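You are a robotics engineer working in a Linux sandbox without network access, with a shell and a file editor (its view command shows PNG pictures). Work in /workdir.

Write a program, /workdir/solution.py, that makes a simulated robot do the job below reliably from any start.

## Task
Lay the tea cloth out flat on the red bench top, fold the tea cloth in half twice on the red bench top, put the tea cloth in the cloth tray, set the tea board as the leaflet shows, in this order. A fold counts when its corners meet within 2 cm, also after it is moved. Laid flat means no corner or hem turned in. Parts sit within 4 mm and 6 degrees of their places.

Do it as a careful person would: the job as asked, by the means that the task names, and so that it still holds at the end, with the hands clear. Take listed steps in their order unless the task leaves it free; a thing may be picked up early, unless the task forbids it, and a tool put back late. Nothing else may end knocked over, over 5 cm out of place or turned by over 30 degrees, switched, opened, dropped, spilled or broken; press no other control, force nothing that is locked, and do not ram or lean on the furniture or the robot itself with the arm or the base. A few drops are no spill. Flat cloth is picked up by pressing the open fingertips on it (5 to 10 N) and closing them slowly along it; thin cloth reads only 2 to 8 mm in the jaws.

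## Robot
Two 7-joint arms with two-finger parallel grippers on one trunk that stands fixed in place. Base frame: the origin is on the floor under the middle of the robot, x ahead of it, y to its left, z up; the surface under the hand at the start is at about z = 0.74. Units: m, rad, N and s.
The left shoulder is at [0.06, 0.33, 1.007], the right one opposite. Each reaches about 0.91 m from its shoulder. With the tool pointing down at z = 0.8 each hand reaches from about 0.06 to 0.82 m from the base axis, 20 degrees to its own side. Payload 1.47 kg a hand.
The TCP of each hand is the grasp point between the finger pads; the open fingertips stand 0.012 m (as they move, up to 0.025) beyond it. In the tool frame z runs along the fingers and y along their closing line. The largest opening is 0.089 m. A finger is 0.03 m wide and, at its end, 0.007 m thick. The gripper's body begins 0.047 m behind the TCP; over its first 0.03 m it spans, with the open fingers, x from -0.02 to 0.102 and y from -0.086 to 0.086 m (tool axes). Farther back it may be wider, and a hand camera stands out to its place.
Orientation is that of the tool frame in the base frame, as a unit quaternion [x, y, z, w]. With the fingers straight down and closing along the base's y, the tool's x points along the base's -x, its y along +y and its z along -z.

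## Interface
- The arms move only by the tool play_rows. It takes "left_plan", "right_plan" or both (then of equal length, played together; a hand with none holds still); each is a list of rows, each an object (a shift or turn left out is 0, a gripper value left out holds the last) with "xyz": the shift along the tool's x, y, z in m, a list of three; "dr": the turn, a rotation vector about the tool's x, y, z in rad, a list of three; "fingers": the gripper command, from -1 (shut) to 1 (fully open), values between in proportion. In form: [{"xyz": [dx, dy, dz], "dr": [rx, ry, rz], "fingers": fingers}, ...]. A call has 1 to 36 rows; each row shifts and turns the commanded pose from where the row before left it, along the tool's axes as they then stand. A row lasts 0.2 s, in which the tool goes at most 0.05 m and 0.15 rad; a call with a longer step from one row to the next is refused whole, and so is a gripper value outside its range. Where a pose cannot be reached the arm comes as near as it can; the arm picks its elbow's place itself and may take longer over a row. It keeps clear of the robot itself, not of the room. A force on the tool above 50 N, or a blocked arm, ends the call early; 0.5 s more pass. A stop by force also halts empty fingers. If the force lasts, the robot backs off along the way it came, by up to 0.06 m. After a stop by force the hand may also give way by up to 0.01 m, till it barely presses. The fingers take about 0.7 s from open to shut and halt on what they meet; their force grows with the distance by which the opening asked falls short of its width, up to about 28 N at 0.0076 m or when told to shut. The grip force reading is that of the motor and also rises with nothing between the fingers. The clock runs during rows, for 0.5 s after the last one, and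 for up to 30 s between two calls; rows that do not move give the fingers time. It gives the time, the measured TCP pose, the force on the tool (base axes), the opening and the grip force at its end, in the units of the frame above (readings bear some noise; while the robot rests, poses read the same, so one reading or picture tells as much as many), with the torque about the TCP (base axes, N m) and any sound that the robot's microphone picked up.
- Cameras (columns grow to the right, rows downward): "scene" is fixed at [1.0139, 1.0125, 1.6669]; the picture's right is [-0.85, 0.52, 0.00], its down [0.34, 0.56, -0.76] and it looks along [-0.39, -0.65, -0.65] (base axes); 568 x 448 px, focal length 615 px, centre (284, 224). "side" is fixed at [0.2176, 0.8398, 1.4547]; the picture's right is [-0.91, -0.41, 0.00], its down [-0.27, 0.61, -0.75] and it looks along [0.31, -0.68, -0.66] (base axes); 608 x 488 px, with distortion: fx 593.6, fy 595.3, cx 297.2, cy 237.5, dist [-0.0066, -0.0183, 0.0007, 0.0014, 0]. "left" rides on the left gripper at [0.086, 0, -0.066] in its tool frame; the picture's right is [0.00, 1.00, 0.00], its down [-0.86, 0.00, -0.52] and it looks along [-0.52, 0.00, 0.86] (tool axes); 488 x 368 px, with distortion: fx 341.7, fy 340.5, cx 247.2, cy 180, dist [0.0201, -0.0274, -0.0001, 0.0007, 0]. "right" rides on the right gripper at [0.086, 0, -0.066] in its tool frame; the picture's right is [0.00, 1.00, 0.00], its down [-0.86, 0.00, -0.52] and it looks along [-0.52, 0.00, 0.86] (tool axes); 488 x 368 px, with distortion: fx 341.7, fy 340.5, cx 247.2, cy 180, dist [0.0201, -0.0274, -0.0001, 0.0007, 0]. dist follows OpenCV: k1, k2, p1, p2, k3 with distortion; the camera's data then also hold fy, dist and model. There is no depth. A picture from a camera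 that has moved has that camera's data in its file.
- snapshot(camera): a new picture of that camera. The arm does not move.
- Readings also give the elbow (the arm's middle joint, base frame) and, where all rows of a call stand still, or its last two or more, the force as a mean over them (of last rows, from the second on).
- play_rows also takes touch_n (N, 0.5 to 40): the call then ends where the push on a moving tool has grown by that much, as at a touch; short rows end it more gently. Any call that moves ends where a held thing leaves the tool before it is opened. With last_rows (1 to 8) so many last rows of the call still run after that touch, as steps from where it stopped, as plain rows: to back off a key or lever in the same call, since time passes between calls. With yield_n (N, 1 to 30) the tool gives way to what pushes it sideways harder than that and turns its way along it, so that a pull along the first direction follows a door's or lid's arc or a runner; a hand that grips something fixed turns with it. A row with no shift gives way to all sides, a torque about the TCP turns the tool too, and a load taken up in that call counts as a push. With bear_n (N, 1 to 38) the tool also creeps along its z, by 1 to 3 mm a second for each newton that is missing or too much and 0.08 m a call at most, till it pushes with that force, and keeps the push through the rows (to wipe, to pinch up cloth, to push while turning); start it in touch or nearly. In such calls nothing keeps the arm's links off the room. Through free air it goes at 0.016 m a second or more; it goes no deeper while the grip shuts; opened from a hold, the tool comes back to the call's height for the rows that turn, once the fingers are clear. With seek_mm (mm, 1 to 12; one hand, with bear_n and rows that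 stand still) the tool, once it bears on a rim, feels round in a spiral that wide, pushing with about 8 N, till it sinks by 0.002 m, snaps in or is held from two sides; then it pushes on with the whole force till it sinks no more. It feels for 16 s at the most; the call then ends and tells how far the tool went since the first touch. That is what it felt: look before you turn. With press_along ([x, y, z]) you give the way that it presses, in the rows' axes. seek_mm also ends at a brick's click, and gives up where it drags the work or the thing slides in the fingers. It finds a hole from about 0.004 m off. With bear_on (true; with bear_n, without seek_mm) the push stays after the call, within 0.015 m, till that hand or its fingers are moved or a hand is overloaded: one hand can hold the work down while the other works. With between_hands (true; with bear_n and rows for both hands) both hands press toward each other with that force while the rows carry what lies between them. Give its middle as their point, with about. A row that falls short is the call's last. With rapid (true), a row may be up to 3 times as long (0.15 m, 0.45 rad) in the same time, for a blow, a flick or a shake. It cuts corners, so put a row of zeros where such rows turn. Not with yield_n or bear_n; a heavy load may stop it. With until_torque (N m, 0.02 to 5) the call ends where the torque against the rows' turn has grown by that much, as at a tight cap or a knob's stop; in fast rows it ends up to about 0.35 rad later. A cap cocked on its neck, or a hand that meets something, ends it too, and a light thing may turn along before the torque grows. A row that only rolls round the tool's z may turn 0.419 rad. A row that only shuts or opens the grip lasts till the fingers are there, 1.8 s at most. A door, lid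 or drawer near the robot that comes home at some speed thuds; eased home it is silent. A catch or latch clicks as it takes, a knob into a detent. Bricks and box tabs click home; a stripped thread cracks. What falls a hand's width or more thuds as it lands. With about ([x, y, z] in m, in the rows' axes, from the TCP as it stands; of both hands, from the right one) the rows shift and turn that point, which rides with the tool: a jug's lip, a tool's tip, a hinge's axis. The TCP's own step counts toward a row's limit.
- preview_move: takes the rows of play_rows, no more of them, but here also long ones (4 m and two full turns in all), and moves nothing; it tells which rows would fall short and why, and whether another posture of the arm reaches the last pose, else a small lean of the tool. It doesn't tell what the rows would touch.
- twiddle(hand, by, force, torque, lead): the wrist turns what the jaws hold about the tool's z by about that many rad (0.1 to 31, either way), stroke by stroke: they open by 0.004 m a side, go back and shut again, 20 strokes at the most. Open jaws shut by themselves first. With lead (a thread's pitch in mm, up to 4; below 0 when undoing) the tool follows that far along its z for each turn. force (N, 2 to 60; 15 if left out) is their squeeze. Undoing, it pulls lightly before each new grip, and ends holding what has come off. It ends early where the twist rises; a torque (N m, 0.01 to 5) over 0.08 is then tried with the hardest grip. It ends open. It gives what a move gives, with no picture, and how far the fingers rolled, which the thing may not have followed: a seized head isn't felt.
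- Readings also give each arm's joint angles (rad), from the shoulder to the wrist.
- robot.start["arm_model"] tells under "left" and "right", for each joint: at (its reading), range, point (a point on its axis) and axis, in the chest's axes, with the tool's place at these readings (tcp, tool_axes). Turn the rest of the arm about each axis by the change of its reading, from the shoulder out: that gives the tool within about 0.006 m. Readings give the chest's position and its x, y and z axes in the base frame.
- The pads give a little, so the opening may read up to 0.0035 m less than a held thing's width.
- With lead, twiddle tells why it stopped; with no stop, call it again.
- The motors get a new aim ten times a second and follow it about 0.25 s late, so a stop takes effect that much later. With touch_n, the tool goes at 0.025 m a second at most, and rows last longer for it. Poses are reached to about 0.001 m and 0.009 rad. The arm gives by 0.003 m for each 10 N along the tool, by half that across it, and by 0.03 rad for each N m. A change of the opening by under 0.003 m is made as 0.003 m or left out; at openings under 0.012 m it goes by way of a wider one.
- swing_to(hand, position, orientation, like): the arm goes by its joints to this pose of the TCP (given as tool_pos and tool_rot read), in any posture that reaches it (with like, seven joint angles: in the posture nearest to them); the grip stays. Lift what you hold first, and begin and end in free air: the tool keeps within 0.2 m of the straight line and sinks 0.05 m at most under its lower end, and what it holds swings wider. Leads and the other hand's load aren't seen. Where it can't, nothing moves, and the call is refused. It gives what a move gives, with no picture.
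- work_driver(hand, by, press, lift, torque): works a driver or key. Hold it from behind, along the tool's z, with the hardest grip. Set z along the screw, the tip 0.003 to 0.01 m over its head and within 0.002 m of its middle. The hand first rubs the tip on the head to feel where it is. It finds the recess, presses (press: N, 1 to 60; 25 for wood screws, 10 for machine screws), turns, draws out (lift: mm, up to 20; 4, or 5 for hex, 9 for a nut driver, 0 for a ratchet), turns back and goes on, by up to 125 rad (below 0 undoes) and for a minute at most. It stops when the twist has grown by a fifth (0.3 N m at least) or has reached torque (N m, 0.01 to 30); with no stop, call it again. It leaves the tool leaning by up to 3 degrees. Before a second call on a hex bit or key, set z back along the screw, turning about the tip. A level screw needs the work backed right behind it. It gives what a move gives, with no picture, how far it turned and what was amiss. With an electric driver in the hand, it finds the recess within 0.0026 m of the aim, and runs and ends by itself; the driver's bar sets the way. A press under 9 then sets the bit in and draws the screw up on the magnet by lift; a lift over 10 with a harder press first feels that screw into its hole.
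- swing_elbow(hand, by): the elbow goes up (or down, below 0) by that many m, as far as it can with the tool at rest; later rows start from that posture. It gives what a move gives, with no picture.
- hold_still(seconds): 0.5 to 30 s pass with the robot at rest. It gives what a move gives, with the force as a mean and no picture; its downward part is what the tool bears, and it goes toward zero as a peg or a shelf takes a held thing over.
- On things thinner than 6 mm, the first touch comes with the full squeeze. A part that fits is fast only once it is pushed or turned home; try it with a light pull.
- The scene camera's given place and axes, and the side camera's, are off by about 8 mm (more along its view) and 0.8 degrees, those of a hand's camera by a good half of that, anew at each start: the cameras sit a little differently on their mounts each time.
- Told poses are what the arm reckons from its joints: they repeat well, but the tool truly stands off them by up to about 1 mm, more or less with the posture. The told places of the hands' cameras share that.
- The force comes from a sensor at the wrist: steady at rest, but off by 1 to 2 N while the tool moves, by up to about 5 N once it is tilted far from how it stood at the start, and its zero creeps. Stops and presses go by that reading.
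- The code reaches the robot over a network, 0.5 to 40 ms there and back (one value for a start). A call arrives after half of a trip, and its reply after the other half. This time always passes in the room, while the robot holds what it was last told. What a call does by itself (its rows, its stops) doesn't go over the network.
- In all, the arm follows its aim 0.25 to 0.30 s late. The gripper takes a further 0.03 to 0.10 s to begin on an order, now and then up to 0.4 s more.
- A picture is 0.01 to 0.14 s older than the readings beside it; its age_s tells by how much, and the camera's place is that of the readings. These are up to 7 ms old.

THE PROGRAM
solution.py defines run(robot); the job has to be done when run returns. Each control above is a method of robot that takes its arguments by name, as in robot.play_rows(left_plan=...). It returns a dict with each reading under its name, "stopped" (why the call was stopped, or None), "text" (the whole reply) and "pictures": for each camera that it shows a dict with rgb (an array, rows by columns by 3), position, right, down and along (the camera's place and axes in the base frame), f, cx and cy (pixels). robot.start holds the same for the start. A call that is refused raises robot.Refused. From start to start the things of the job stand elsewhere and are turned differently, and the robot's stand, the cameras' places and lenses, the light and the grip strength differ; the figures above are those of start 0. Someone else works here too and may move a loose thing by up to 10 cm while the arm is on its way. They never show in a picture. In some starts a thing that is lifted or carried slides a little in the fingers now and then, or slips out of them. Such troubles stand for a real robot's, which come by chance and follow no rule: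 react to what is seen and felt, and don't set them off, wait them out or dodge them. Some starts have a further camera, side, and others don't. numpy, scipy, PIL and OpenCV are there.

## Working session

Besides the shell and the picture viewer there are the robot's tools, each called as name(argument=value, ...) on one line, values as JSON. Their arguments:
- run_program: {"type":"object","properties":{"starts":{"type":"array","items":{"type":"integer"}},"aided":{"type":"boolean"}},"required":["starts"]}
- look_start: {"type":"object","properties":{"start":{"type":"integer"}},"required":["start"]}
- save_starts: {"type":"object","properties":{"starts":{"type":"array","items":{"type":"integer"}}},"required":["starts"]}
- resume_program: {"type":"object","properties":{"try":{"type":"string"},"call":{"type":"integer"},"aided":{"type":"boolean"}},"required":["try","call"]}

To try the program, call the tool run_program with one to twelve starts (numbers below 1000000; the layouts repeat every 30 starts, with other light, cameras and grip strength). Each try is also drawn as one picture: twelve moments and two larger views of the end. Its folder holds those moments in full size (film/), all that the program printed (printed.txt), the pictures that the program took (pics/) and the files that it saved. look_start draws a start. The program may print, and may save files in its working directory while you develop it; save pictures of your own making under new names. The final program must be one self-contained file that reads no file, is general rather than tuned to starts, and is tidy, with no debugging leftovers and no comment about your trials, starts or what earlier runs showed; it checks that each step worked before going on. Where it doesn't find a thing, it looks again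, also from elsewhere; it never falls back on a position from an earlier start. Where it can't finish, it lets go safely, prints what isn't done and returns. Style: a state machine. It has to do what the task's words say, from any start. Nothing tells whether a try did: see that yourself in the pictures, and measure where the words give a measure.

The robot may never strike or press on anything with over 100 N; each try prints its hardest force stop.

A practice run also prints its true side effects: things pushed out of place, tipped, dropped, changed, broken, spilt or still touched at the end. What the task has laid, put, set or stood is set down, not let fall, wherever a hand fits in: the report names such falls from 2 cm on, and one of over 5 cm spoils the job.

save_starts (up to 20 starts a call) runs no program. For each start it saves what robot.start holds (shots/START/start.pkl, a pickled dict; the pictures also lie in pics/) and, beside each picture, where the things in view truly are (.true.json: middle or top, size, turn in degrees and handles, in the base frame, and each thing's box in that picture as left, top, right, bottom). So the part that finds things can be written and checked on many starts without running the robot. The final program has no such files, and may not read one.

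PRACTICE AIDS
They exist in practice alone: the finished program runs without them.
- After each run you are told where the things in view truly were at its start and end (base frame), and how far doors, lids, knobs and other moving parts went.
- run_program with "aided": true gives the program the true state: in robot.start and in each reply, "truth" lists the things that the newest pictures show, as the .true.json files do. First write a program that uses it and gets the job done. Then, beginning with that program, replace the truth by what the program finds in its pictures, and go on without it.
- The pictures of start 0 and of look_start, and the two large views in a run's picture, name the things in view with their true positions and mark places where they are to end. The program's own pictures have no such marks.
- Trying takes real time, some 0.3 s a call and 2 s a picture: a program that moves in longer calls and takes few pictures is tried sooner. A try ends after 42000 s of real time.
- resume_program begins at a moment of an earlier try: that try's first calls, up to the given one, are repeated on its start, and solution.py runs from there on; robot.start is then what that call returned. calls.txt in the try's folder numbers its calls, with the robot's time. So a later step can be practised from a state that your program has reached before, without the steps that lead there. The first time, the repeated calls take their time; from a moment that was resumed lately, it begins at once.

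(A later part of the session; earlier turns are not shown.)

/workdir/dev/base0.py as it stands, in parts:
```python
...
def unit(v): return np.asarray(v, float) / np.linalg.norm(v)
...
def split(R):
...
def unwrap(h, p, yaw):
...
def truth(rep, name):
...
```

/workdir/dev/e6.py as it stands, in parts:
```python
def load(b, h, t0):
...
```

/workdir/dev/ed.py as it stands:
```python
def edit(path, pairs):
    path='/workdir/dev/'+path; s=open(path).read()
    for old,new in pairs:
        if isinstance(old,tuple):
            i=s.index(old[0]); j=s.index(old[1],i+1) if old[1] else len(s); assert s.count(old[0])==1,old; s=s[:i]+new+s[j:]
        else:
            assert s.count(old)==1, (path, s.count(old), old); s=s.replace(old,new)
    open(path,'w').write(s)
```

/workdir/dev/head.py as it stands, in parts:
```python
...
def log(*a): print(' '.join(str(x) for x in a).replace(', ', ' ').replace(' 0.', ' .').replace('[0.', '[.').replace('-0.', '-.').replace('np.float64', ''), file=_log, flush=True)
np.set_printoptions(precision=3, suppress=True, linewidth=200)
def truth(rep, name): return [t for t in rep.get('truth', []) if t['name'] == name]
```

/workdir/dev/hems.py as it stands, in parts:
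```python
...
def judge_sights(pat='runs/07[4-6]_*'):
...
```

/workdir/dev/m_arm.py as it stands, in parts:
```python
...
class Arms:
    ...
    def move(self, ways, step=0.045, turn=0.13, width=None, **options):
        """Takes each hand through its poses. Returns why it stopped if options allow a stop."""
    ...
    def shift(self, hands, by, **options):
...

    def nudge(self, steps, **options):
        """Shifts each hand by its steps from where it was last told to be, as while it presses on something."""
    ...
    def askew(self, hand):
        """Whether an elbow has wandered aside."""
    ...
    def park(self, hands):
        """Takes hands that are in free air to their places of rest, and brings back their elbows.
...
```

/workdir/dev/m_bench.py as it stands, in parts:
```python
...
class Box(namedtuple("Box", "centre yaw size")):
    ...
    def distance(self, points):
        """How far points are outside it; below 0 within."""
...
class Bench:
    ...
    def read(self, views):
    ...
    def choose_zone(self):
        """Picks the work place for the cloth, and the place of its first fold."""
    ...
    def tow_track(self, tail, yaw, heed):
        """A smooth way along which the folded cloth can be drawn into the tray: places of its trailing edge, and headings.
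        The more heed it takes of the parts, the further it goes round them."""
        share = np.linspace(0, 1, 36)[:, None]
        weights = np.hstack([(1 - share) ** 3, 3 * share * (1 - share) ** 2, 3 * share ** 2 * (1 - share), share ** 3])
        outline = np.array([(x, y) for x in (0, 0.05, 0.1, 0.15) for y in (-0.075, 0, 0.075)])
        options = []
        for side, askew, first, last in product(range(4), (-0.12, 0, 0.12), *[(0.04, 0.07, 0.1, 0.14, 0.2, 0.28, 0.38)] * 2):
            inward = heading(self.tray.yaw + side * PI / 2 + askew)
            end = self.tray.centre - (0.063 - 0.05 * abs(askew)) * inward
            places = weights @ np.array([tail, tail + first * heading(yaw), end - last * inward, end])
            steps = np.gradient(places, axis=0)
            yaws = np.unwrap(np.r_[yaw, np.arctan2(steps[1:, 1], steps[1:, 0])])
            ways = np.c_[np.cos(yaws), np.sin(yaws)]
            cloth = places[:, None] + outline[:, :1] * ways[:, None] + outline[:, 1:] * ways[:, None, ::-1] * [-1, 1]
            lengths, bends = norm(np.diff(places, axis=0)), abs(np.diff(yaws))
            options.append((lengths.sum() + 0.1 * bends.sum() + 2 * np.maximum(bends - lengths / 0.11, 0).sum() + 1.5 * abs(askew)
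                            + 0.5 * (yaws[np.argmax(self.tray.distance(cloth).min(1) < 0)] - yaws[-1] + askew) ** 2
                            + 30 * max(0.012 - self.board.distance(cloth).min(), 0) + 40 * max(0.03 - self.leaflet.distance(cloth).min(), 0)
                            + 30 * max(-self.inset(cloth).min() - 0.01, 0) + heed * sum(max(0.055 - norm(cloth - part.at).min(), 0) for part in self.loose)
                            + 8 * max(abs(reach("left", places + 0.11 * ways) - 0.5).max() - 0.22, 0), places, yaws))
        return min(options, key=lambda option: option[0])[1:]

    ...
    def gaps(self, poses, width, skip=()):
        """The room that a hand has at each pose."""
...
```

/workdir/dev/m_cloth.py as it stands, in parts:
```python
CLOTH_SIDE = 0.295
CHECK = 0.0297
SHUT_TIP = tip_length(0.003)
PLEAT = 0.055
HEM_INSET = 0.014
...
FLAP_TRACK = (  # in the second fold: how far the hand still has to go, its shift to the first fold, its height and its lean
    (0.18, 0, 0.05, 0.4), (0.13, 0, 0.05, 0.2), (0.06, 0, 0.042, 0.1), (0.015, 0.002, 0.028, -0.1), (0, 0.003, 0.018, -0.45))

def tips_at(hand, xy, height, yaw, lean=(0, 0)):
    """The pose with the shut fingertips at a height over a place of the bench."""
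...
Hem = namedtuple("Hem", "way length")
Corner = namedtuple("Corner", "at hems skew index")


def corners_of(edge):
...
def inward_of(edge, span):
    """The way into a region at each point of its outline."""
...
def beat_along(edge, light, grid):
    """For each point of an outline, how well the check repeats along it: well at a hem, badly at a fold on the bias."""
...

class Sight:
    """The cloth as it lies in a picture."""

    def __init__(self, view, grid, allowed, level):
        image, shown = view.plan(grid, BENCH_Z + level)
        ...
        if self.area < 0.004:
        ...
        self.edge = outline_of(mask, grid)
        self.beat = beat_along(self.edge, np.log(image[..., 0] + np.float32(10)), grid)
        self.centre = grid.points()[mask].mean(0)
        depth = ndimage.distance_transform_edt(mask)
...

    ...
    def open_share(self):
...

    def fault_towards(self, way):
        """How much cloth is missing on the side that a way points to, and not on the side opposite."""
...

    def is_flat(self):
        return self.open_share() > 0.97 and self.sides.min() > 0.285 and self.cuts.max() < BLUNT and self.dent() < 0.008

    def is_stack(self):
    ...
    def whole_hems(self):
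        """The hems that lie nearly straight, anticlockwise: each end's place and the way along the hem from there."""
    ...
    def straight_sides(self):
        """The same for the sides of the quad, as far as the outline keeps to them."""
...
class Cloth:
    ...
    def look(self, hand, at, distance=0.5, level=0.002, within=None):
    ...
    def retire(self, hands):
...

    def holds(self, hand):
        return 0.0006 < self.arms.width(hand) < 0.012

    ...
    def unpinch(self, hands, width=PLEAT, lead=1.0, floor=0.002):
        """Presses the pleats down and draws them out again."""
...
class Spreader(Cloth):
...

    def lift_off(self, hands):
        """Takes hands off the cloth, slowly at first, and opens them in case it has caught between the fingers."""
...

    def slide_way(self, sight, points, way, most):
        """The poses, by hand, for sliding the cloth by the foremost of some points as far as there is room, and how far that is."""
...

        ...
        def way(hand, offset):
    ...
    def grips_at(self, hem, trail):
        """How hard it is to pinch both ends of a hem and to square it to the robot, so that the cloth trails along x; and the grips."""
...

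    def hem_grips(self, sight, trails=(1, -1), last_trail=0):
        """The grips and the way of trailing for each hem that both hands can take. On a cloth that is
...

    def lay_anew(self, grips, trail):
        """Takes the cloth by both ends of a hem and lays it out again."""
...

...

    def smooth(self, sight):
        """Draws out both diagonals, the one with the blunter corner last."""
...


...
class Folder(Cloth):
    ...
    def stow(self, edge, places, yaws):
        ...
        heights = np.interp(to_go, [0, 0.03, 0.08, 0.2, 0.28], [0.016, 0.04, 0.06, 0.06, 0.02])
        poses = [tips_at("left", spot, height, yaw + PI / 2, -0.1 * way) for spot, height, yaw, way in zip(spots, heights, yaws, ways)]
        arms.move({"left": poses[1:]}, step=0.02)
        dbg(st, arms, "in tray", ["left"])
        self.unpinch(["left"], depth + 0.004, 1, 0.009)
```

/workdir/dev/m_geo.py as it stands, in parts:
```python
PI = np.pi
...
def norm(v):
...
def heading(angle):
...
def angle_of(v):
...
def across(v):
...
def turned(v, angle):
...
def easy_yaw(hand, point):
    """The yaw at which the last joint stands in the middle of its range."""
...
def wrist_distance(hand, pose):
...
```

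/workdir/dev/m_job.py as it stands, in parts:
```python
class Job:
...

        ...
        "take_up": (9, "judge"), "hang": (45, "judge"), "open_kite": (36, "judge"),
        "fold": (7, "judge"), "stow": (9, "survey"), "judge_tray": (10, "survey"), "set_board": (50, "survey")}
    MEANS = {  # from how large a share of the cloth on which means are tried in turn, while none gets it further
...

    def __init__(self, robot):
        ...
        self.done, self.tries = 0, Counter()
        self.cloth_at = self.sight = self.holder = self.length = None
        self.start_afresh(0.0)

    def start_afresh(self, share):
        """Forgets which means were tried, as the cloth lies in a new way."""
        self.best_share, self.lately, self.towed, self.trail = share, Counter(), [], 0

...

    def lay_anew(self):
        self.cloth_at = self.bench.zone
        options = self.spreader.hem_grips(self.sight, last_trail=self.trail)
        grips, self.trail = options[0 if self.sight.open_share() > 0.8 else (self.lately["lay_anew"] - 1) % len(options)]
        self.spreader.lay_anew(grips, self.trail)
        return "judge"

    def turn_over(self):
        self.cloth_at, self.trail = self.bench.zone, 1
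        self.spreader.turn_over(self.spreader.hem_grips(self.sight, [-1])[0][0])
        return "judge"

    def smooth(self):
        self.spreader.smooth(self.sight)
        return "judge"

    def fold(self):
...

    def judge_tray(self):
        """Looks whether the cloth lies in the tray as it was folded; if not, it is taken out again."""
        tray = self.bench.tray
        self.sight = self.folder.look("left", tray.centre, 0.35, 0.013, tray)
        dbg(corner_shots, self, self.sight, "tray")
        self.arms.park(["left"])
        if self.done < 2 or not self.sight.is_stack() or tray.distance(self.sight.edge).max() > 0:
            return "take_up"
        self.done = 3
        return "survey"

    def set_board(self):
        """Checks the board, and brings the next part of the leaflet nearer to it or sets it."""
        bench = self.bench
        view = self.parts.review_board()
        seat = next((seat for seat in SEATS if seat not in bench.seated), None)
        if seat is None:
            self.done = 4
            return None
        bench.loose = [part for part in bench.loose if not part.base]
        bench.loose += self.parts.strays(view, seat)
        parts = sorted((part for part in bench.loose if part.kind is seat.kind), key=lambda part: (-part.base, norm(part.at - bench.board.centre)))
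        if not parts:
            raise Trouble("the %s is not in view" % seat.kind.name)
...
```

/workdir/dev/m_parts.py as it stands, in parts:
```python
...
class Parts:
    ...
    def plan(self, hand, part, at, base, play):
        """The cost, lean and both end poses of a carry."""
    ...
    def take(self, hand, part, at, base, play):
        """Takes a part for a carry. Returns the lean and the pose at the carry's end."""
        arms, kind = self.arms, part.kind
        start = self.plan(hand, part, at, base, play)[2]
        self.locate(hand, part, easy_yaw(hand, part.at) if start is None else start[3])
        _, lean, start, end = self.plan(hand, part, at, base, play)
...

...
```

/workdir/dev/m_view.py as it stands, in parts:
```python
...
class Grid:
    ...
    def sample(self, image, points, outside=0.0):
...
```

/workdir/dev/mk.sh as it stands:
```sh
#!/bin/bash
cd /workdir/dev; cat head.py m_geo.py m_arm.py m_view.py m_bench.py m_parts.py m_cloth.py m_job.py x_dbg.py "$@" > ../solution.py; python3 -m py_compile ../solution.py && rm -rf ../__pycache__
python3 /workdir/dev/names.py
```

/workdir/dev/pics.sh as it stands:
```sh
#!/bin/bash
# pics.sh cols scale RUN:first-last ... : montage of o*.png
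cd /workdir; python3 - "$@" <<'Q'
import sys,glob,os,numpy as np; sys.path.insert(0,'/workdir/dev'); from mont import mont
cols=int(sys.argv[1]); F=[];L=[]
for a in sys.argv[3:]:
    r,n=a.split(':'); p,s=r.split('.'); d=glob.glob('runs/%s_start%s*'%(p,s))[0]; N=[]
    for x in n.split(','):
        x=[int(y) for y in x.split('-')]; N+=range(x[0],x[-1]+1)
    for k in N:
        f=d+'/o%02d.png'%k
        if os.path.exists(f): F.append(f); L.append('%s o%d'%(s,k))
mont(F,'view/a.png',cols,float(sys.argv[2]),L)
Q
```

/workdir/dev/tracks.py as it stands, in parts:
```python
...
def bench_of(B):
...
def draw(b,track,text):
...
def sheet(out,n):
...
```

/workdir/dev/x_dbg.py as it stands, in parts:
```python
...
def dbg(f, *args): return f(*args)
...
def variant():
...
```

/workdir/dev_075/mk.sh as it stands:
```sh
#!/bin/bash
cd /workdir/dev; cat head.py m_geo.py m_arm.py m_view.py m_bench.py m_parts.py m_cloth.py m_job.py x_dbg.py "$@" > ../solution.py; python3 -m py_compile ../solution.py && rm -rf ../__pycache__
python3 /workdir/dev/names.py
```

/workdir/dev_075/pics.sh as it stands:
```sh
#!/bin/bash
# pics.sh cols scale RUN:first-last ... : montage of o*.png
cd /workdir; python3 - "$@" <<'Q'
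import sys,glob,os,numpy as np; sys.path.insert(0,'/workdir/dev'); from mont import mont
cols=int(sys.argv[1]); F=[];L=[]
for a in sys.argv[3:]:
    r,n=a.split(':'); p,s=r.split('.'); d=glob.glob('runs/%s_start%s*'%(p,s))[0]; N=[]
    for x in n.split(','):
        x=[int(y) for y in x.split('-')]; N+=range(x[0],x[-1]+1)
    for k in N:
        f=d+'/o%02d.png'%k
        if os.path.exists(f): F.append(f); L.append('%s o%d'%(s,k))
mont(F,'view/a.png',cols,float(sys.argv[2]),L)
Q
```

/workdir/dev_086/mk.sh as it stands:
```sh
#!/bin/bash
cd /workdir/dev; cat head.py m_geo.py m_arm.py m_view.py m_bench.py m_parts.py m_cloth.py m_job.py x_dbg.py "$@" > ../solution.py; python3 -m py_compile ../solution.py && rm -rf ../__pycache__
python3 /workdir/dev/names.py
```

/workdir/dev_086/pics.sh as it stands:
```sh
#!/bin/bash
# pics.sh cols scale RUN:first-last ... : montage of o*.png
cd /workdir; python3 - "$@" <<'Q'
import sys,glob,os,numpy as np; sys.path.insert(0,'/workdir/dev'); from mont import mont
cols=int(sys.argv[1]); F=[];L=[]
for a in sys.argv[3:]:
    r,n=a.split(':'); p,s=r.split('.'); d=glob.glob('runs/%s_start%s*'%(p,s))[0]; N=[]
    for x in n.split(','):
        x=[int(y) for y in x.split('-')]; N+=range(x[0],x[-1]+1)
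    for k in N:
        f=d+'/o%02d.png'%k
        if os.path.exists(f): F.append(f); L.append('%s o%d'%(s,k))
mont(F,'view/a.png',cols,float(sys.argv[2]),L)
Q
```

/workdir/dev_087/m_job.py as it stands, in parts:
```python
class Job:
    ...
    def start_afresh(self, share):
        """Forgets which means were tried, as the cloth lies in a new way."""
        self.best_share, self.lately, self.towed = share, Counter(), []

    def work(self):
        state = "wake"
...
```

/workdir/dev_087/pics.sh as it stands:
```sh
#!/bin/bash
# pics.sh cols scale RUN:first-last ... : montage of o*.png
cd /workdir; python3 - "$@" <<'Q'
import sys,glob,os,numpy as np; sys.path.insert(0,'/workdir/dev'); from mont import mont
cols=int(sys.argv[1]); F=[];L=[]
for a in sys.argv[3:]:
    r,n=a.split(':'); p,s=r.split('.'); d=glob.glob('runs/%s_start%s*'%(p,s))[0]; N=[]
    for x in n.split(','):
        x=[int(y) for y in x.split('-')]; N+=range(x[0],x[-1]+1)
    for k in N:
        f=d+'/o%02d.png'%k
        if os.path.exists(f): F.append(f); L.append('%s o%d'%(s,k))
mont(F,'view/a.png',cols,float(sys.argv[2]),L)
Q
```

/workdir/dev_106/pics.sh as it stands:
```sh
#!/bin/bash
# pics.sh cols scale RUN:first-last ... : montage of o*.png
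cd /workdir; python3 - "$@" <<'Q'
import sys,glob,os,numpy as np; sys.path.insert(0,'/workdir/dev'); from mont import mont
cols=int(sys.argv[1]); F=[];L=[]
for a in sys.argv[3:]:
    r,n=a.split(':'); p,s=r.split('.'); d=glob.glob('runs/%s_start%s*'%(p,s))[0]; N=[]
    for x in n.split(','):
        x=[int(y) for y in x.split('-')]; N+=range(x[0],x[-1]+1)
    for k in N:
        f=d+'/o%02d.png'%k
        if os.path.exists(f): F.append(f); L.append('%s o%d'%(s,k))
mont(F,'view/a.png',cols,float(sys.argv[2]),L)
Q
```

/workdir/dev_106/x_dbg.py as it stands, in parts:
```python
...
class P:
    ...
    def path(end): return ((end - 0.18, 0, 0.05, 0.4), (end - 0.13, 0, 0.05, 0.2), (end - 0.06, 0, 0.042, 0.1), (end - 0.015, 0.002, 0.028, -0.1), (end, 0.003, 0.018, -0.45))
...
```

View /workdir/view/a.png

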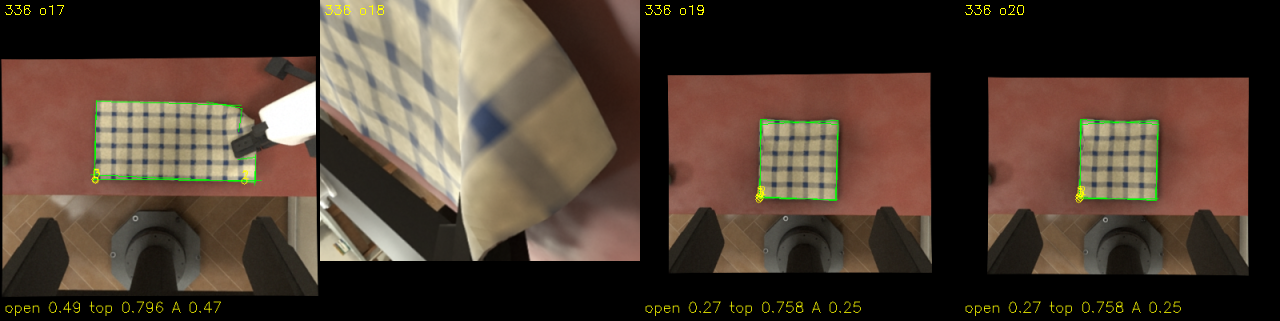

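```bash
cd /workdir; cp -r dev dev_119; cd dev; cat > /tmp/e.py <<'Q'
from ed import edit
edit('m_cloth.py',[
("CHECK = 0.0297\n","CHECK = 0.0297\nFIRST_STRIPES = np.array([0.003, 0.025])  # how far from a hem the first stripe of the check may lie\n"),
("class Sight:\n",'''def stripes_from(edge, light, grid):
    """For each point of an outline, the strength and phase of the stripes that run beside it, as a complex number."""
    depths = np.arange(0.003, 0.003 + CHECK, 0.001)
    rows = grid.sample(light, edge[:, None] + depths[:, None] * inward_of(edge, 9)[:, None])
    rows = rows.mean(1, keepdims=True) - rows
    return (rows * np.exp(2j * PI * depths / CHECK)).mean(1) / (rows.std(1) + 1e-9)


class Sight:
'''),
("""        self.beat = beat_along(self.edge, np.log(image[..., 0] + np.float32(10)), grid)
""","""        light = np.log(image[..., 0] + np.float32(10))
        self.beat, self.stripes = beat_along(self.edge, light, grid), stripes_from(self.edge, light, grid)
"""),
(("    def fault_towards(","    def is_flat("),'''    def blunt_towards(self, way):
        """How much more is missing at the corners on the side that a way points to than at the others."""
        return np.sign((self.quad - self.centre) @ way) @ np.clip(self.cuts - 0.007, 0, 0.03)

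    def hem_fit(self, way):
        """How well the stripes fit a hem on the side that a way points to."""
        side = ((self.edge - self.centre) @ way > 0) & (abs((self.edge - self.centre) @ across(way)) < 0.09)
        return (self.stripes[side].mean() * np.exp(-2j * PI * FIRST_STRIPES / CHECK)).real.max()

    def short_towards(self, way):
        """How short the cloth is along a way, weighted by how likely it is turned under on that side."""
        doubt = np.clip(0.7 + 4 * (self.hem_fit(-way) - self.hem_fit(way)), -0.5, 1.3)
        return doubt * np.clip(CLOTH_SIDE - 0.012 - np.ptp(self.edge @ way), 0, 0.03)

    def loose_tips(self, way):
        """The corners of the upper and the lower layers of the folded cloth, if its first fold faces this way."""
        return np.array([self.edge[np.argmax(self.edge @ (left * across(way) - back * way))] for left, back in ((1, 0.3), (0.3, 1))])

'''),
(("    def hem_grips(","    def lay_anew("),'''    def hem_grips(self, sight, trails=(1, -1), trailed=()):
        """The ways to lay the cloth anew by a hem that both hands can take. On a cloth that is nearly flat,
        those come first that let its faults trail over the bench's edge, and sides that have not trailed yet."""
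        found, sides = [], sight.straight_sides() if sight.open_share() > 0.75 else []
        for hem in sides or sight.whole_hems():
            inward, options = across(hem[0][1]), []
            for trail in trails:
                cost, grips = self.grips_at(hem, trail)
                if cost < 2.5 and sides:
                    tries = sum(heading(lay.bearing) @ inward > 0.7 and lay.trail <= trail for lay in trailed)
                    fault = sight.blunt_towards(inward) + min(sight.short_towards(inward), not tries)
                    options.append((cost + 2 * (trail > 0) + 2 * tries - 300 * fault, Lay(grips, trail, angle_of(inward))))
                elif cost < 2.5:
                    options.append((cost + 3 * len(found), Lay(grips, trail, angle_of(inward))))
            if options:
                found.append(min(options, key=lambda option: option[0]))
        dbg(log, "hems", [(round(c, 1), round(l.bearing, 1), l.trail) for c, l in found])
        return [lay for _, lay in sorted(found, key=lambda option: option[0])]

'''),
('''Corner = namedtuple("Corner", "at hems skew index")
''','''Corner = namedtuple("Corner", "at hems skew index")
Lay = namedtuple("Lay", "grips trail bearing")  # the grips at a hem, which way along x the cloth is to trail, and which of its sides
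'''),
("(0.015, 0.002, 0.028, -0.1), (0, 0.003, 0.018, -0.45))","(0.015, 0, 0.028, -0.1), (0, -0.001, 0.018, -0.45))"),
('''        poses = [tips_at("left", spot, height, yaw + PI / 2, -0.1 * way) for spot, height, yaw, way in zip(spots, heights, yaws, ways)]
''','''        leans = np.interp(heights, [0.016, 0.06], [-0.1, 0.6])[:, None] * ways
        poses = [tips_at("left", *stage) for stage in zip(spots, heights, yaws + PI / 2, leans)]
'''),
('''        self.unpinch(["left"], depth + 0.004, 1, 0.009)
''','''        self.unpinch(["left"], depth + 0.004, 1, 0.009)

    def square_up(self, middle, upper, lower):
        """Strokes the corners of the upper layers back over those of the lower ones."""
        arms = self.arms
        place = upper + 0.04 * unit(middle - upper)
        arms.move({"left": [tips_at("left", place, z, easy_yaw("left", place)) for z in (0.12, 0.035)]}, width=0)
        arms.shift(["left"], [0, 0, -0.035], step=0.003, touch_n=1.5)
        dbg(st, arms, "touched", ["left"])
        arms.nudge({"left": [np.zeros(3)] + [np.r_[lower - upper, 0] / 8] * 7}, bear_n=dbg(stroke_force, 3))
        dbg(st, arms, "stroked", ["left"])
        self.lift_off(["left"])
'''),
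])
edit('m_job.py',[
("self.best_share, self.lately, self.towed, self.trail = share, Counter(), [], 0","""self.best_share, self.lately, self.towed = share, Counter(), []
        if share < 0.6:
            self.trailed = []"""),
("self.cloth_at = self.sight = self.holder = self.length = None","self.cloth_at = self.sight = self.holder = self.length = self.tips = None"),
(("    def lay_anew(","    def smooth("),'''    def lay_anew(self):
        self.cloth_at = self.bench.zone
        options = self.spreader.hem_grips(self.sight, trailed=self.trailed)
        lay = options[0 if self.sight.open_share() > 0.75 else (self.lately["lay_anew"] - 1) % len(options)]
        self.trailed = self.trailed[-4:] + [lay]
        self.spreader.lay_anew(lay.grips, lay.trail)
        turn = np.arccos(lay.trail) - lay.bearing
        self.trailed = [old._replace(bearing=old.bearing + turn) for old in self.trailed]
        return "judge"

    def turn_over(self):
        self.cloth_at, self.trailed = self.bench.zone, []
        self.spreader.turn_over(self.spreader.hem_grips(self.sight, [-1])[0].grips)
        return "judge"

'''),
(("    def judge_tray(","    def set_board("),'''    def judge_tray(self):
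        """Looks whether the cloth lies in the tray as it was folded; if not, it is squared up or taken out again."""
        tray = self.bench.tray
        sight = self.sight = self.folder.look("left", tray.centre, 0.35, 0.013, tray)
        self.arms.park(["left"])
        if self.done < 2 or not sight.is_stack() or tray.distance(sight.edge).max() > 0.005:
            return "take_up"
        sides = sight.middles - np.roll(sight.middles, 2, 0)
        self.tips = sight.loose_tips(unit(sides[np.argmax(sides @ heading(self.bench.track[1][-1]))]))
        apart = norm(self.tips[0] - self.tips[1])
        dbg(log, "notch %.3f" % apart)
        if apart > 0.016 and self.lately["square_up"] < 3:
            return "square_up"
        if apart > 0.0195:
            return "take_up"
        self.done = 3
        return "survey"

    def square_up(self):
        self.folder.square_up(self.sight.centre, *self.tips)
        return "judge_tray"

'''),
('''"judge_tray": (10, "survey"), "set_board"''','''"judge_tray": (30, "survey"), "square_up": (15, "judge_tray"),
        "set_board"'''),
])
edit('m_bench.py',[
("""            places = weights @ np.array([tail, tail + first * heading(yaw), end - last * inward, end])
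            steps = np.gradient(places, axis=0)
            yaws = np.unwrap(np.r_[yaw, np.arctan2(steps[1:, 1], steps[1:, 0])])
""","""            places = weights @ np.array([tail, tail + first * heading(yaw), end - last * inward, end])
            steps = places[2:] - places[:-2]
            yaws = np.unwrap(np.r_[yaw, np.arctan2(steps[:, 1], steps[:, 0]), angle_of(inward)])
"""),
])
edit('m_parts.py',[
("""        start = self.plan(hand, part, at, base, play)[2]
""","""        if arms.askew(hand):
            self.retire(hand)
        start = self.plan(hand, part, at, base, play)[2]
""")])
open('x_dbg.py','a').write("\ndef stroke_force(f): return f\n")
Q
PYTHONPATH=. python3 /tmp/e.py; cd ..; cat > /tmp/t.py <<'Q'
import sys; sys.path.insert(0,'/workdir/dev')
exec(open('/workdir/dev/tracks.py').read().split("if __name__=='__main__':\n  out")[0])
R=[]
for pre in ('107','100','087'):
  for d,k,B in judge_sights('runs/%s_*'%pre):
    v,G,s,t=load(d,k,B)
    if not t or s.open_share()<.75: continue
    C=np.array(t['own_corners'])[:,:2]
    for i in (0,1):
        w=unit(s.middles[i]-s.middles[i+2]); short=CLOTH_SIDE-np.ptp(s.edge@w)
        if short<.02: continue
        a=s.middles[i]@w-np.sort(C@w)[2:].mean(); b=np.sort(C@w)[:2].mean()-s.middles[i+2]@w
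        if b>a: w=-w
        R.append('%s/%d:%d %+.2f'%(d[-3:],k,1000*short,s.hem_fit(-w)-s.hem_fit(w)))
print(' | '.join(R))
out=[];seen=set()
for d in sorted(glob.glob('runs/107_*')+glob.glob('runs/100_*')+glob.glob('runs/087_*')+glob.glob('runs/086_*')+glob.glob('runs/07[5-9]_*'))[::-1]:
    n=int(re.search(r'start(\d+)',d)[1])%30; F=sorted(glob.glob(d+'/state*.pkl'),key=lambda f:float(f.split('state')[-1][:-4]))
    if n in seen or len(F)<3: continue
    seen.add(n); b=bench_of(pickle.load(open(F[1],'rb'))[4])
    try: b.choose_zone()
    except Exception as e: print(d,e); continue
    out.append(draw(b,b.track,'%d'%n))
sheet(out,6); print(sorted(seen))
Q
python3 /tmp/t.py
```

```text
330/10:33 +0.42 | 330/11:31 +0.42 | 330/12:30 +0.21 | 330/13:29 -0.00 | 330/14:28 +0.21 | 330/15:27 +0.24 | 330/16:33 +0.14 | 330/17:21 +0.24 | 330/18:30 +0.26 | 330/19:30 +0.14 | 334/3:25 +0.10 | 338/6:34 +0.05 | 338/7:48 -0.15 | 344/4:46 +0.71 | 344/5:41 +0.79 | 344/6:36 +0.45 | 344/7:41 +0.67 | 344/8:40 +0.39 | 344/9:40 +0.58 | 344/10:35 +0.65 | 344/11:26 +0.12 | 344/12:31 +0.25 | 344/13:29 +0.20 | 344/14:33 +0.21 | 344/15:40 +0.27 | 344/16:35 +0.18 | 301/5:22 +0.08 | 301/15:46 +1.00 | 301/16:30 +0.74 | 301/17:35 +0.76 | 301/18:35 +0.72 | 301/19:36 +0.62 | 301/20:39 +0.71 | 301/21:34 +0.70 | 301/22:26 +0.78 | 301/23:31 +0.89 | 301/24:41 +0.49 | 301/25:33 +0.22 | 301/26:42 +0.21 | 301/27:37 +0.29 | 301/28:40 +0.52 | 301/29:35 +0.51 | 301/30:38 +0.49 | 301/31:38 +0.48 | 305/11:26 +0.49 | 305/12:34 +0.55 | 307/14:41 +0.45 | 307/15:23 +0.44 | 307/16:29 +0.51 | 311/7:30 -0.02 | 319/10:49 +0.41 | 319/11:40 +0.43 | 319/12:38 +0.50 | 319/13:41 +0.43 | 319/14:38 +0.49 | 322/14:42 +0.55 | 322/15:35 +0.55 | 322/26:34 +0.30 | 322/27:34 +0.26 | 322/28:33 +0.35 | 322/29:32 +0.30 | 322/30:26 +0.09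 | 322/31:25 +0.26 | 270/4:37 +0.23 | 278/18:53 +0.00 | 278/19:54 +0.04 | 278/20:54 +0.01 | 278/21:53 +0.04 | 278/22:53 +0.01 | 278/23:54 +0.15 | 278/24:55 +0.53
[0, 1, 2, 3, 4, 5, 6, 7, 8, 9, 10, 11, 12, 13, 14, 15, 16, 17, 18, 19, 20, 22, 23, 24, 25, 26, 27, 28, 29]
```

View /workdir/view/a.png

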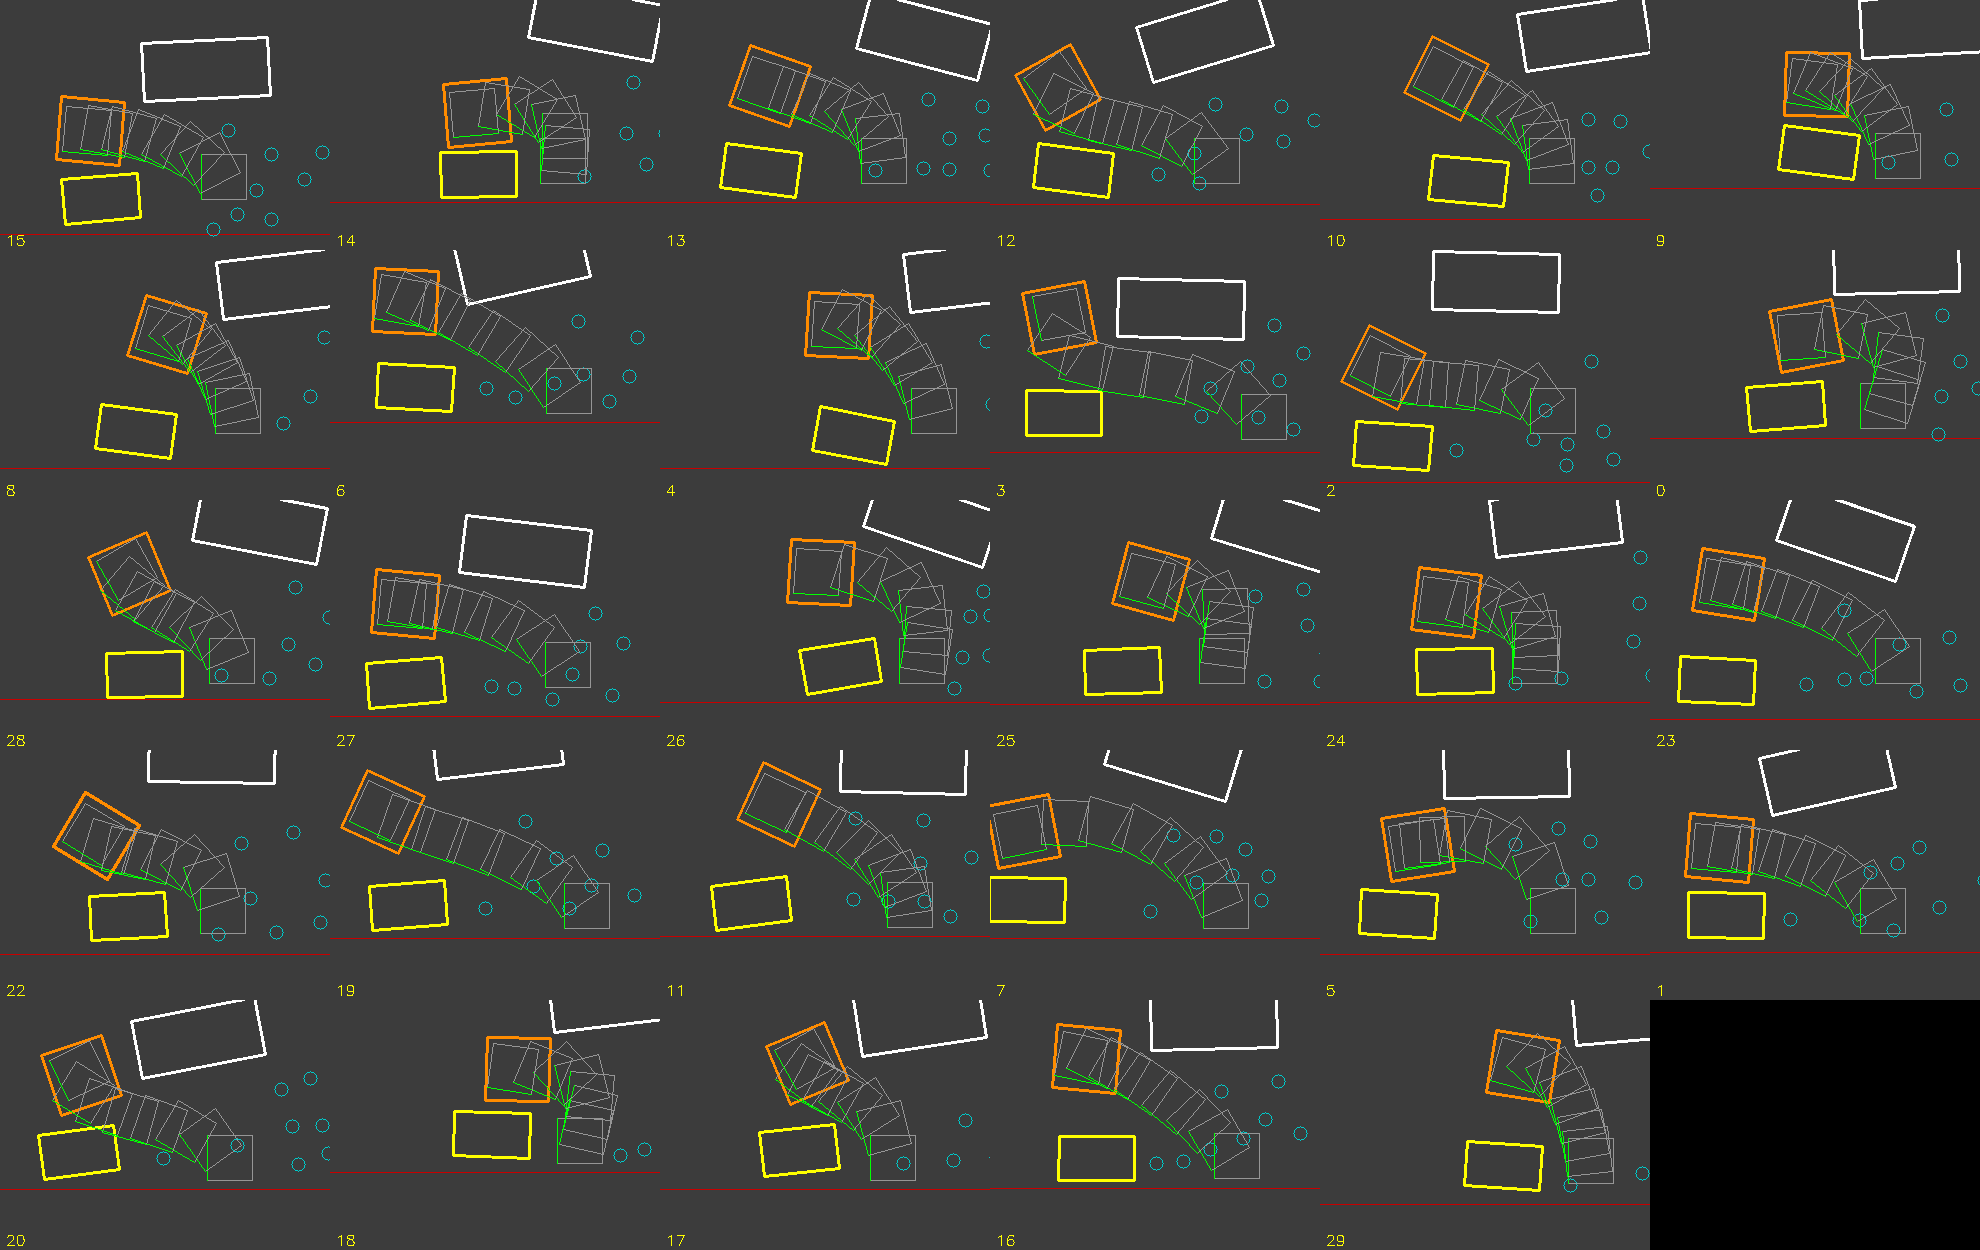

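```bash
cd /workdir/dev; sed -i 's/+ 40 \* max(0.03 - self.leaflet.distance(cloth).min(), 0)/+ 80 * max(0.03 - self.leaflet.distance(cloth).min(), 0)/' m_bench.py; cd ..; cat > dev/trk2.py <<'Q'
import sys; sys.path.insert(0,'/workdir/dev')
exec(open('/workdir/dev/tracks.py').read().split("if __name__=='__main__':\n  out")[0])
out=[];seen=set()
for d in sorted(glob.glob('runs/107_*')+glob.glob('runs/100_*')+glob.glob('runs/087_*')+glob.glob('runs/086_*')+glob.glob('runs/07[5-9]_*'))[::-1]:
    n=int(re.search(r'start(\d+)',d)[1])%30; F=sorted(glob.glob(d+'/state*.pkl'),key=lambda f:float(f.split('state')[-1][:-4]))
    if n in seen or len(F)<3: continue
    seen.add(n); b=bench_of(pickle.load(open(F[1],'rb'))[4]); b.choose_zone(); b.loose=[]; b.clutter&=False
    P,Y=b.track; W=np.c_[np.cos(Y),np.sin(Y)]; S=P+.105*W
    to_go = np.r_[np.cumsum(norm(np.diff(S, axis=0))[::-1])[::-1], 0]; H=np.interp(to_go, [0, 0.03, 0.08, 0.2, 0.28], [0.016, 0.04, 0.06, 0.06, 0.02])
    poses=np.array([tips_at('left',*x) for x in zip(S,H,Y+PI/2,np.interp(H,[.016,.06],[-.1,.6])[:,None]*W)])
    b.tray=b.tray._replace(centre=np.array([3.,0]))
    C=np.array([p+turned(np.array([[0,.075],[.07,.075],[.15,.075],[.15,-.075],[.07,-.075],[0,-.075]]),y) for p,y in zip(P,Y)])
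    out.append((n,'%2d end %.1f gap %d leaflet %d board %d wrist %.2f-%.2f'%(n,Y[-1],1000*b.gaps(poses,.01).min(),1000*b.leaflet.distance(C).min(),1000*b.board.distance(C).min(),min(wrist_distance('left',p) for p in poses),max(wrist_distance('left',p) for p in poses))))
print('\n'.join(x for _,x in sorted(out)))
Q
python3 dev/trk2.py
```

```text
 0 end 0.3 gap 48 leaflet 56 board -18 wrist 0.41-0.60
 1 end 1.5 gap 40 leaflet 45 board 56 wrist 0.40-0.60
 2 end 1.1 gap 127 leaflet 160 board 65 wrist 0.36-0.57
 3 end 0.2 gap 25 leaflet 33 board 2 wrist 0.40-0.64
 4 end 1.5 gap 28 leaflet 32 board 48 wrist 0.48-0.58
 5 end 1.7 gap 45 leaflet 35 board 66 wrist 0.40-0.55
 6 end 0.1 gap 43 leaflet 54 board 2 wrist 0.46-0.64
 7 end 1.8 gap 82 leaflet 97 board 63 wrist 0.41-0.64
 8 end 1.2 gap 39 leaflet 39 board 107 wrist 0.40-0.57
 9 end 1.4 gap 30 leaflet 23 board 6 wrist 0.44-0.55
10 end 1.1 gap 52 leaflet 47 board 56 wrist 0.39-0.61
11 end 1.1 gap 37 leaflet 41 board 132 wrist 0.44-0.64
12 end 0.6 gap 61 leaflet 72 board 21 wrist 0.38-0.63
13 end 1.2 gap 101 leaflet 106 board 103 wrist 0.38-0.59
14 end 1.7 gap 111 leaflet 120 board 49 wrist 0.40-0.51
15 end 1.5 gap 31 leaflet 30 board 43 wrist 0.32-0.47
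16 end 1.4 gap 21 leaflet 31 board 85 wrist 0.43-0.63
17 end 0.5 gap 58 leaflet 45 board 16 wrist 0.40-0.63
18 end 1.4 gap 51 leaflet 29 board 65 wrist 0.48-0.64
19 end 1.1 gap 84 leaflet 98 board 64 wrist 0.45-0.63
20 end 0.5 gap 30 leaflet 54 board -20 wrist 0.40-0.63
22 end 1.0 gap 103 leaflet 159 board 26 wrist 0.38-0.62
23 end 1.4 gap 69 leaflet 85 board 153 wrist 0.43-0.63
24 end 1.4 gap 81 leaflet 63 board 46 wrist 0.37-0.51
25 end 1.3 gap 104 leaflet 80 board 127 wrist 0.39-0.56
26 end 1.5 gap 45 leaflet 37 board 59 wrist 0.45-0.61
27 end 1.5 gap 41 leaflet 44 board 86 wrist 0.39-0.57
28 end 0.5 gap 90 leaflet 163 board 14 wrist 0.39-0.64
29 end 1.3 gap 38 leaflet 32 board 63 wrist 0.47-0.62
```

```bash
cd /workdir; cat > dev/e44.py <<'Q'
STOP_AT, RESUME, CAP, CORNER_SHOTS, RESUMED_STOP, STOP_DONE = (), {'fold': 'judge'}, 900, False, ('take_up',), 3
Q
bash dev/mk.sh e44.py; timeout 550 python3 dev/mock3.py -q 107 120 121 2>&1 | tail -5
```

```text
zone [.525 .   ] near .325 far .82 parts 8
120 calls 353 time 628 cpu 18 Counter({'judge': 8, 'clear': 6, 'tow': 3, 'hang': 2, 'smooth': 2, 'wake': 1, 'take_up': 1, 'open_kite': 1, 'lay_anew': 1, 'fold': 1, 'stow': 1, 'judge_tray': 1})
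== 121
zone [.48 .  ] near .275 far .8 parts 8
121 calls 383 time 684 cpu 17 Counter({'clear': 8, 'judge': 8, 'tow': 3, 'hang': 2, 'smooth': 2, 'wake': 1, 'take_up': 1, 'open_kite': 1, 'lay_anew': 1, 'fold': 1, 'stow': 1, 'judge_tray': 1})
```

resume_program(try="107_start343", call=437, aided=true)

```text
start 343: the program ran to its end; ended at 822 s after 8 calls; force stops 0; side effects: tc cloth is still touched; picture: runs/120_start343/film.png
truly, at the start (base frame, m): tea cloth middle [0.564, 0.229, 0.761], its own corners [[0.541, 0.318, 0.745], [0.512, 0.222, 0.741], [0.513, 0.144, 0.741], [0.665, 0.235, 0.741]], 24% lying open; red bench top top [0.675, 0.18, 0.74], turned -90.0 degrees; tray top [0.665, 0.487, 0.745], turned -110.0 degrees; tea board middle [0.383, 0.517, 0.751], turned -97.0 degrees; brewing pot middle [0.597, -0.224, 0.771], turned 108.0 degrees; leaf caddy middle [0.502, -0.236, 0.772], turned 156.0 degrees; tasting cup middle [0.384, -0.251, 0.759], turned 108.0 degrees; tasting cup middle [0.385, 0.134, 0.759], turned 40.0 degrees; tasting cup middle [0.623, -0.047, 0.759], turned 145.0 degrees; tasting cup middle [0.391, -0.031, 0.759], turned -81.0 degrees; tea strainer middle [0.49, -0.115, 0.762], turned 145.0 degrees; pot lid middle [0.386, -0.117, 0.755], turned 97.0 degrees; cloth tray middle [0.665, 0.487, 0.749], turned -110.0 degrees; leaflet middle [0.825, -0.027, 0.873], turned -103.0 degrees
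truly, at the end (base frame, m): tea cloth middle [0.675, 0.471, 0.751], its own corners [[0.593, 0.419, 0.75], [0.592, 0.425, 0.75], [0.589, 0.428, 0.756], [0.602, 0.407, 0.747]], 26% lying open; red bench top top [0.675, 0.18, 0.74], turned -90.0 degrees; tray top [0.666, 0.49, 0.745], turned -110.0 degrees; tea board middle [0.383, 0.517, 0.751], turned -97.0 degrees; brewing pot middle [0.582, -0.28, 0.771], turned 80.0 degrees; leaf caddy middle [0.501, -0.34, 0.772], turned 143.0 degrees; tasting cup middle [0.405, -0.341, 0.759], turned 108.0 degrees; tasting cup middle [0.519, 0.68, 0.759], turned 108.0 degrees; tasting cup middle [0.38, 0.32, 0.759], turned -175.0 degrees; tasting cup middle [0.379, 0.72, 0.759], turned 15.0 degrees; tea strainer middle [0.661, -0.34, 0.762], turned 117.0 degrees; pot lid middle [0.341, -0.4, 0.755], turned 49.0 degrees; cloth tray middle [0.666, 0.49, 0.749], turned -110.0 degrees; candy jar middle [0.955, 0.68, 0.794], turned -90.0 degrees; lid middle [0.955, 0.68, 0.844], turned -90.0 degrees
```

```bash
cd /workdir; cut -c1-170 runs/120_*/log.txt
```

```text
clock 23:07:57
restored /workdir/runs/107_start343/state807.2.pkl 807.2
> judge_tray call 437 t 807.2 wall 117
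  o1 sides [157 153 144 145] area .261 cuts [16  0  3 -3] dent 11 true (0.26 array([21  6  5 31]) array([10 26]))
      max2d 30 max3d 31 [[-1 1 8] [-1 7 8] [-5 10 9] [7 -18 6]] top .769
notch .034
> square_up call 441 t 812.9 wall 121
   touched | l [.616 .471 .75 ] w0.0 stopped in row 11 (l
   stroked | l [.627 .445 .749] w0.0 
Traceback (most recent call last):
  File "solution.py" line 2325 in run
    try: Job(Counted(robot)).work()
         ~~~~~~~~~~~~~~~~~~~~~~~~^^
  File "solution.py" line 1980 in work
    state = getattr(self state)()
  File "solution.py" line 2173 in square_up
    self.folder.square_up(self.sight.centre *self.tips)
    ~~~~~~~~~~~~~~~~~~~~~^^^^^^^^^^^^^^^^^^^^^^^^^^^^^^^
  File "solution.py" line 1936 in square_up
    self.lift_off(["left"])
    ^^^^^^^^^^^^^
AttributeError: 'Folder' object has no attribute 'lift_off'. Did you mean: 'slip_off'?
```

```bash
cd /workdir/dev; cat > /tmp/e.py <<'Q'
from ed import edit
s=open('m_cloth.py').read(); a=s.index("    def lift_off("); b=s.index("    def slide_way("); t=s[a:b]
s=s[:a]+s[b:]; s=s.replace("    def holds(self, hand):",t+"    def holds(self, hand):"); open('m_cloth.py','w').write(s)
Q
PYTHONPATH=. python3 /tmp/e.py; cat > e44.py <<'Q'
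STOP_AT, RESUME, CAP, CORNER_SHOTS, RESUMED_STOP, STOP_DONE = (), {'fold': 'judge'}, 900, False, ('take_up',), 3
V = [dict(f=3), dict(f=7)][variant() % 2]
def stroke_force(f): return V['f']
def spread(a, tag=''):
    t = truth(a.shot, 'tea cloth')
    if not t: return log(tag, 'not seen')
    C = np.array(t[0]['own_corners']); o = spread.__dict__.setdefault('o', np.argsort(C[:, 2])); C = C[o]; c0 = spread.__dict__.setdefault('c0', C[0, :2])
    log(tag, 'max3d %.0f' % (1000 * norm(C[:, None] - C[None]).max()), np.round(1000 * (C - [*c0, .74])).astype(int).tolist(), 'top', t[0]['top_z'])
Q
echo 0 > variant.txt; bash mk.sh e44.py
```

```text
(no output)
```

resume_program(try="107_start343", call=437, aided=true)

```text
start 343: the program ran to its end; ended at 876 s after 40 calls; force stops 0; side effects: none; picture: runs/121_start343/film.png
truly, at the start (base frame, m): tea cloth middle [0.564, 0.229, 0.761], its own corners [[0.541, 0.318, 0.745], [0.512, 0.222, 0.741], [0.513, 0.144, 0.741], [0.665, 0.235, 0.741]], 24% lying open; red bench top top [0.675, 0.18, 0.74], turned -90.0 degrees; tray top [0.665, 0.487, 0.745], turned -110.0 degrees; tea board middle [0.383, 0.517, 0.751], turned -97.0 degrees; brewing pot middle [0.597, -0.224, 0.771], turned 108.0 degrees; leaf caddy middle [0.502, -0.236, 0.772], turned 156.0 degrees; tasting cup middle [0.384, -0.251, 0.759], turned 108.0 degrees; tasting cup middle [0.385, 0.134, 0.759], turned 40.0 degrees; tasting cup middle [0.623, -0.047, 0.759], turned 145.0 degrees; tasting cup middle [0.391, -0.031, 0.759], turned -81.0 degrees; tea strainer middle [0.49, -0.115, 0.762], turned 145.0 degrees; pot lid middle [0.386, -0.117, 0.755], turned 97.0 degrees; cloth tray middle [0.665, 0.487, 0.749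], turned -110.0 degrees; leaflet middle [0.825, -0.027, 0.873], turned -103.0 degrees
truly, at the end (base frame, m): tea cloth middle [0.688, 0.458, 0.753], its own corners [[0.621, 0.399, 0.762], [0.619, 0.4, 0.762], [0.616, 0.401, 0.764], [0.634, 0.393, 0.768]], 24% lying open; red bench top top [0.675, 0.18, 0.74], turned -90.0 degrees; tray top [0.666, 0.49, 0.745], turned -110.0 degrees; tea board middle [0.383, 0.517, 0.751], turned -97.0 degrees; brewing pot middle [0.582, -0.28, 0.771], turned 80.0 degrees; leaf caddy middle [0.501, -0.34, 0.772], turned 143.0 degrees; tasting cup middle [0.405, -0.341, 0.759], turned 108.0 degrees; tasting cup middle [0.519, 0.68, 0.759], turned 108.0 degrees; tasting cup middle [0.38, 0.32, 0.759], turned -175.0 degrees; tasting cup middle [0.379, 0.72, 0.759], turned 15.0 degrees; tea strainer middle [0.661, -0.34, 0.762], turned 117.0 degrees; pot lid middle [0.341, -0.4, 0.755], turned 49.0 degrees; cloth tray middle [0.666, 0.49, 0.749], turned -110.0 degrees
```

```bash
cd /workdir; grep -vE "^>|sides" runs/121_*/log.txt | cut -c1-170; python3 dev/topc.py 121; cp view/a.png view/b.png; bash dev/pics.sh 4 1 121.343:1-4
```

```text
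clock 23:12:05
variant 0
restored /workdir/runs/107_start343/state807.2.pkl 807.2
      max3d 31 [[0 0 6] [-8 19 8] [-8 25 8] [-12 28 9]] top .769
notch .035
   touched | l [.613 .469 .75 ] w0.0 stopped in row 11 (l
   stroked | l [.625 .443 .749] w0.0 
      max3d 22 [[14 -20 6] [6 -8 8] [5 -4 8] [2 -2 10]] top .768
notch .025
   touched | l [.626 .444 .75 ] w0.0 stopped in row 11 (l
   stroked | l [.638 .427 .749] w0.0 
      max3d 18 [[30 -25 21] [19 -21 14] [17 -19 15] [14 -19 17]] top .774
notch .020
   touched | l [.635 .43  .75 ] w0.0 stopped in row 11 (l
   stroked | l [.649 .421 .749] w0.0 
      max3d 20 [[47 -34 28] [34 -28 22] [32 -27 22] [29 -26 24]] top .78
notch .023
```

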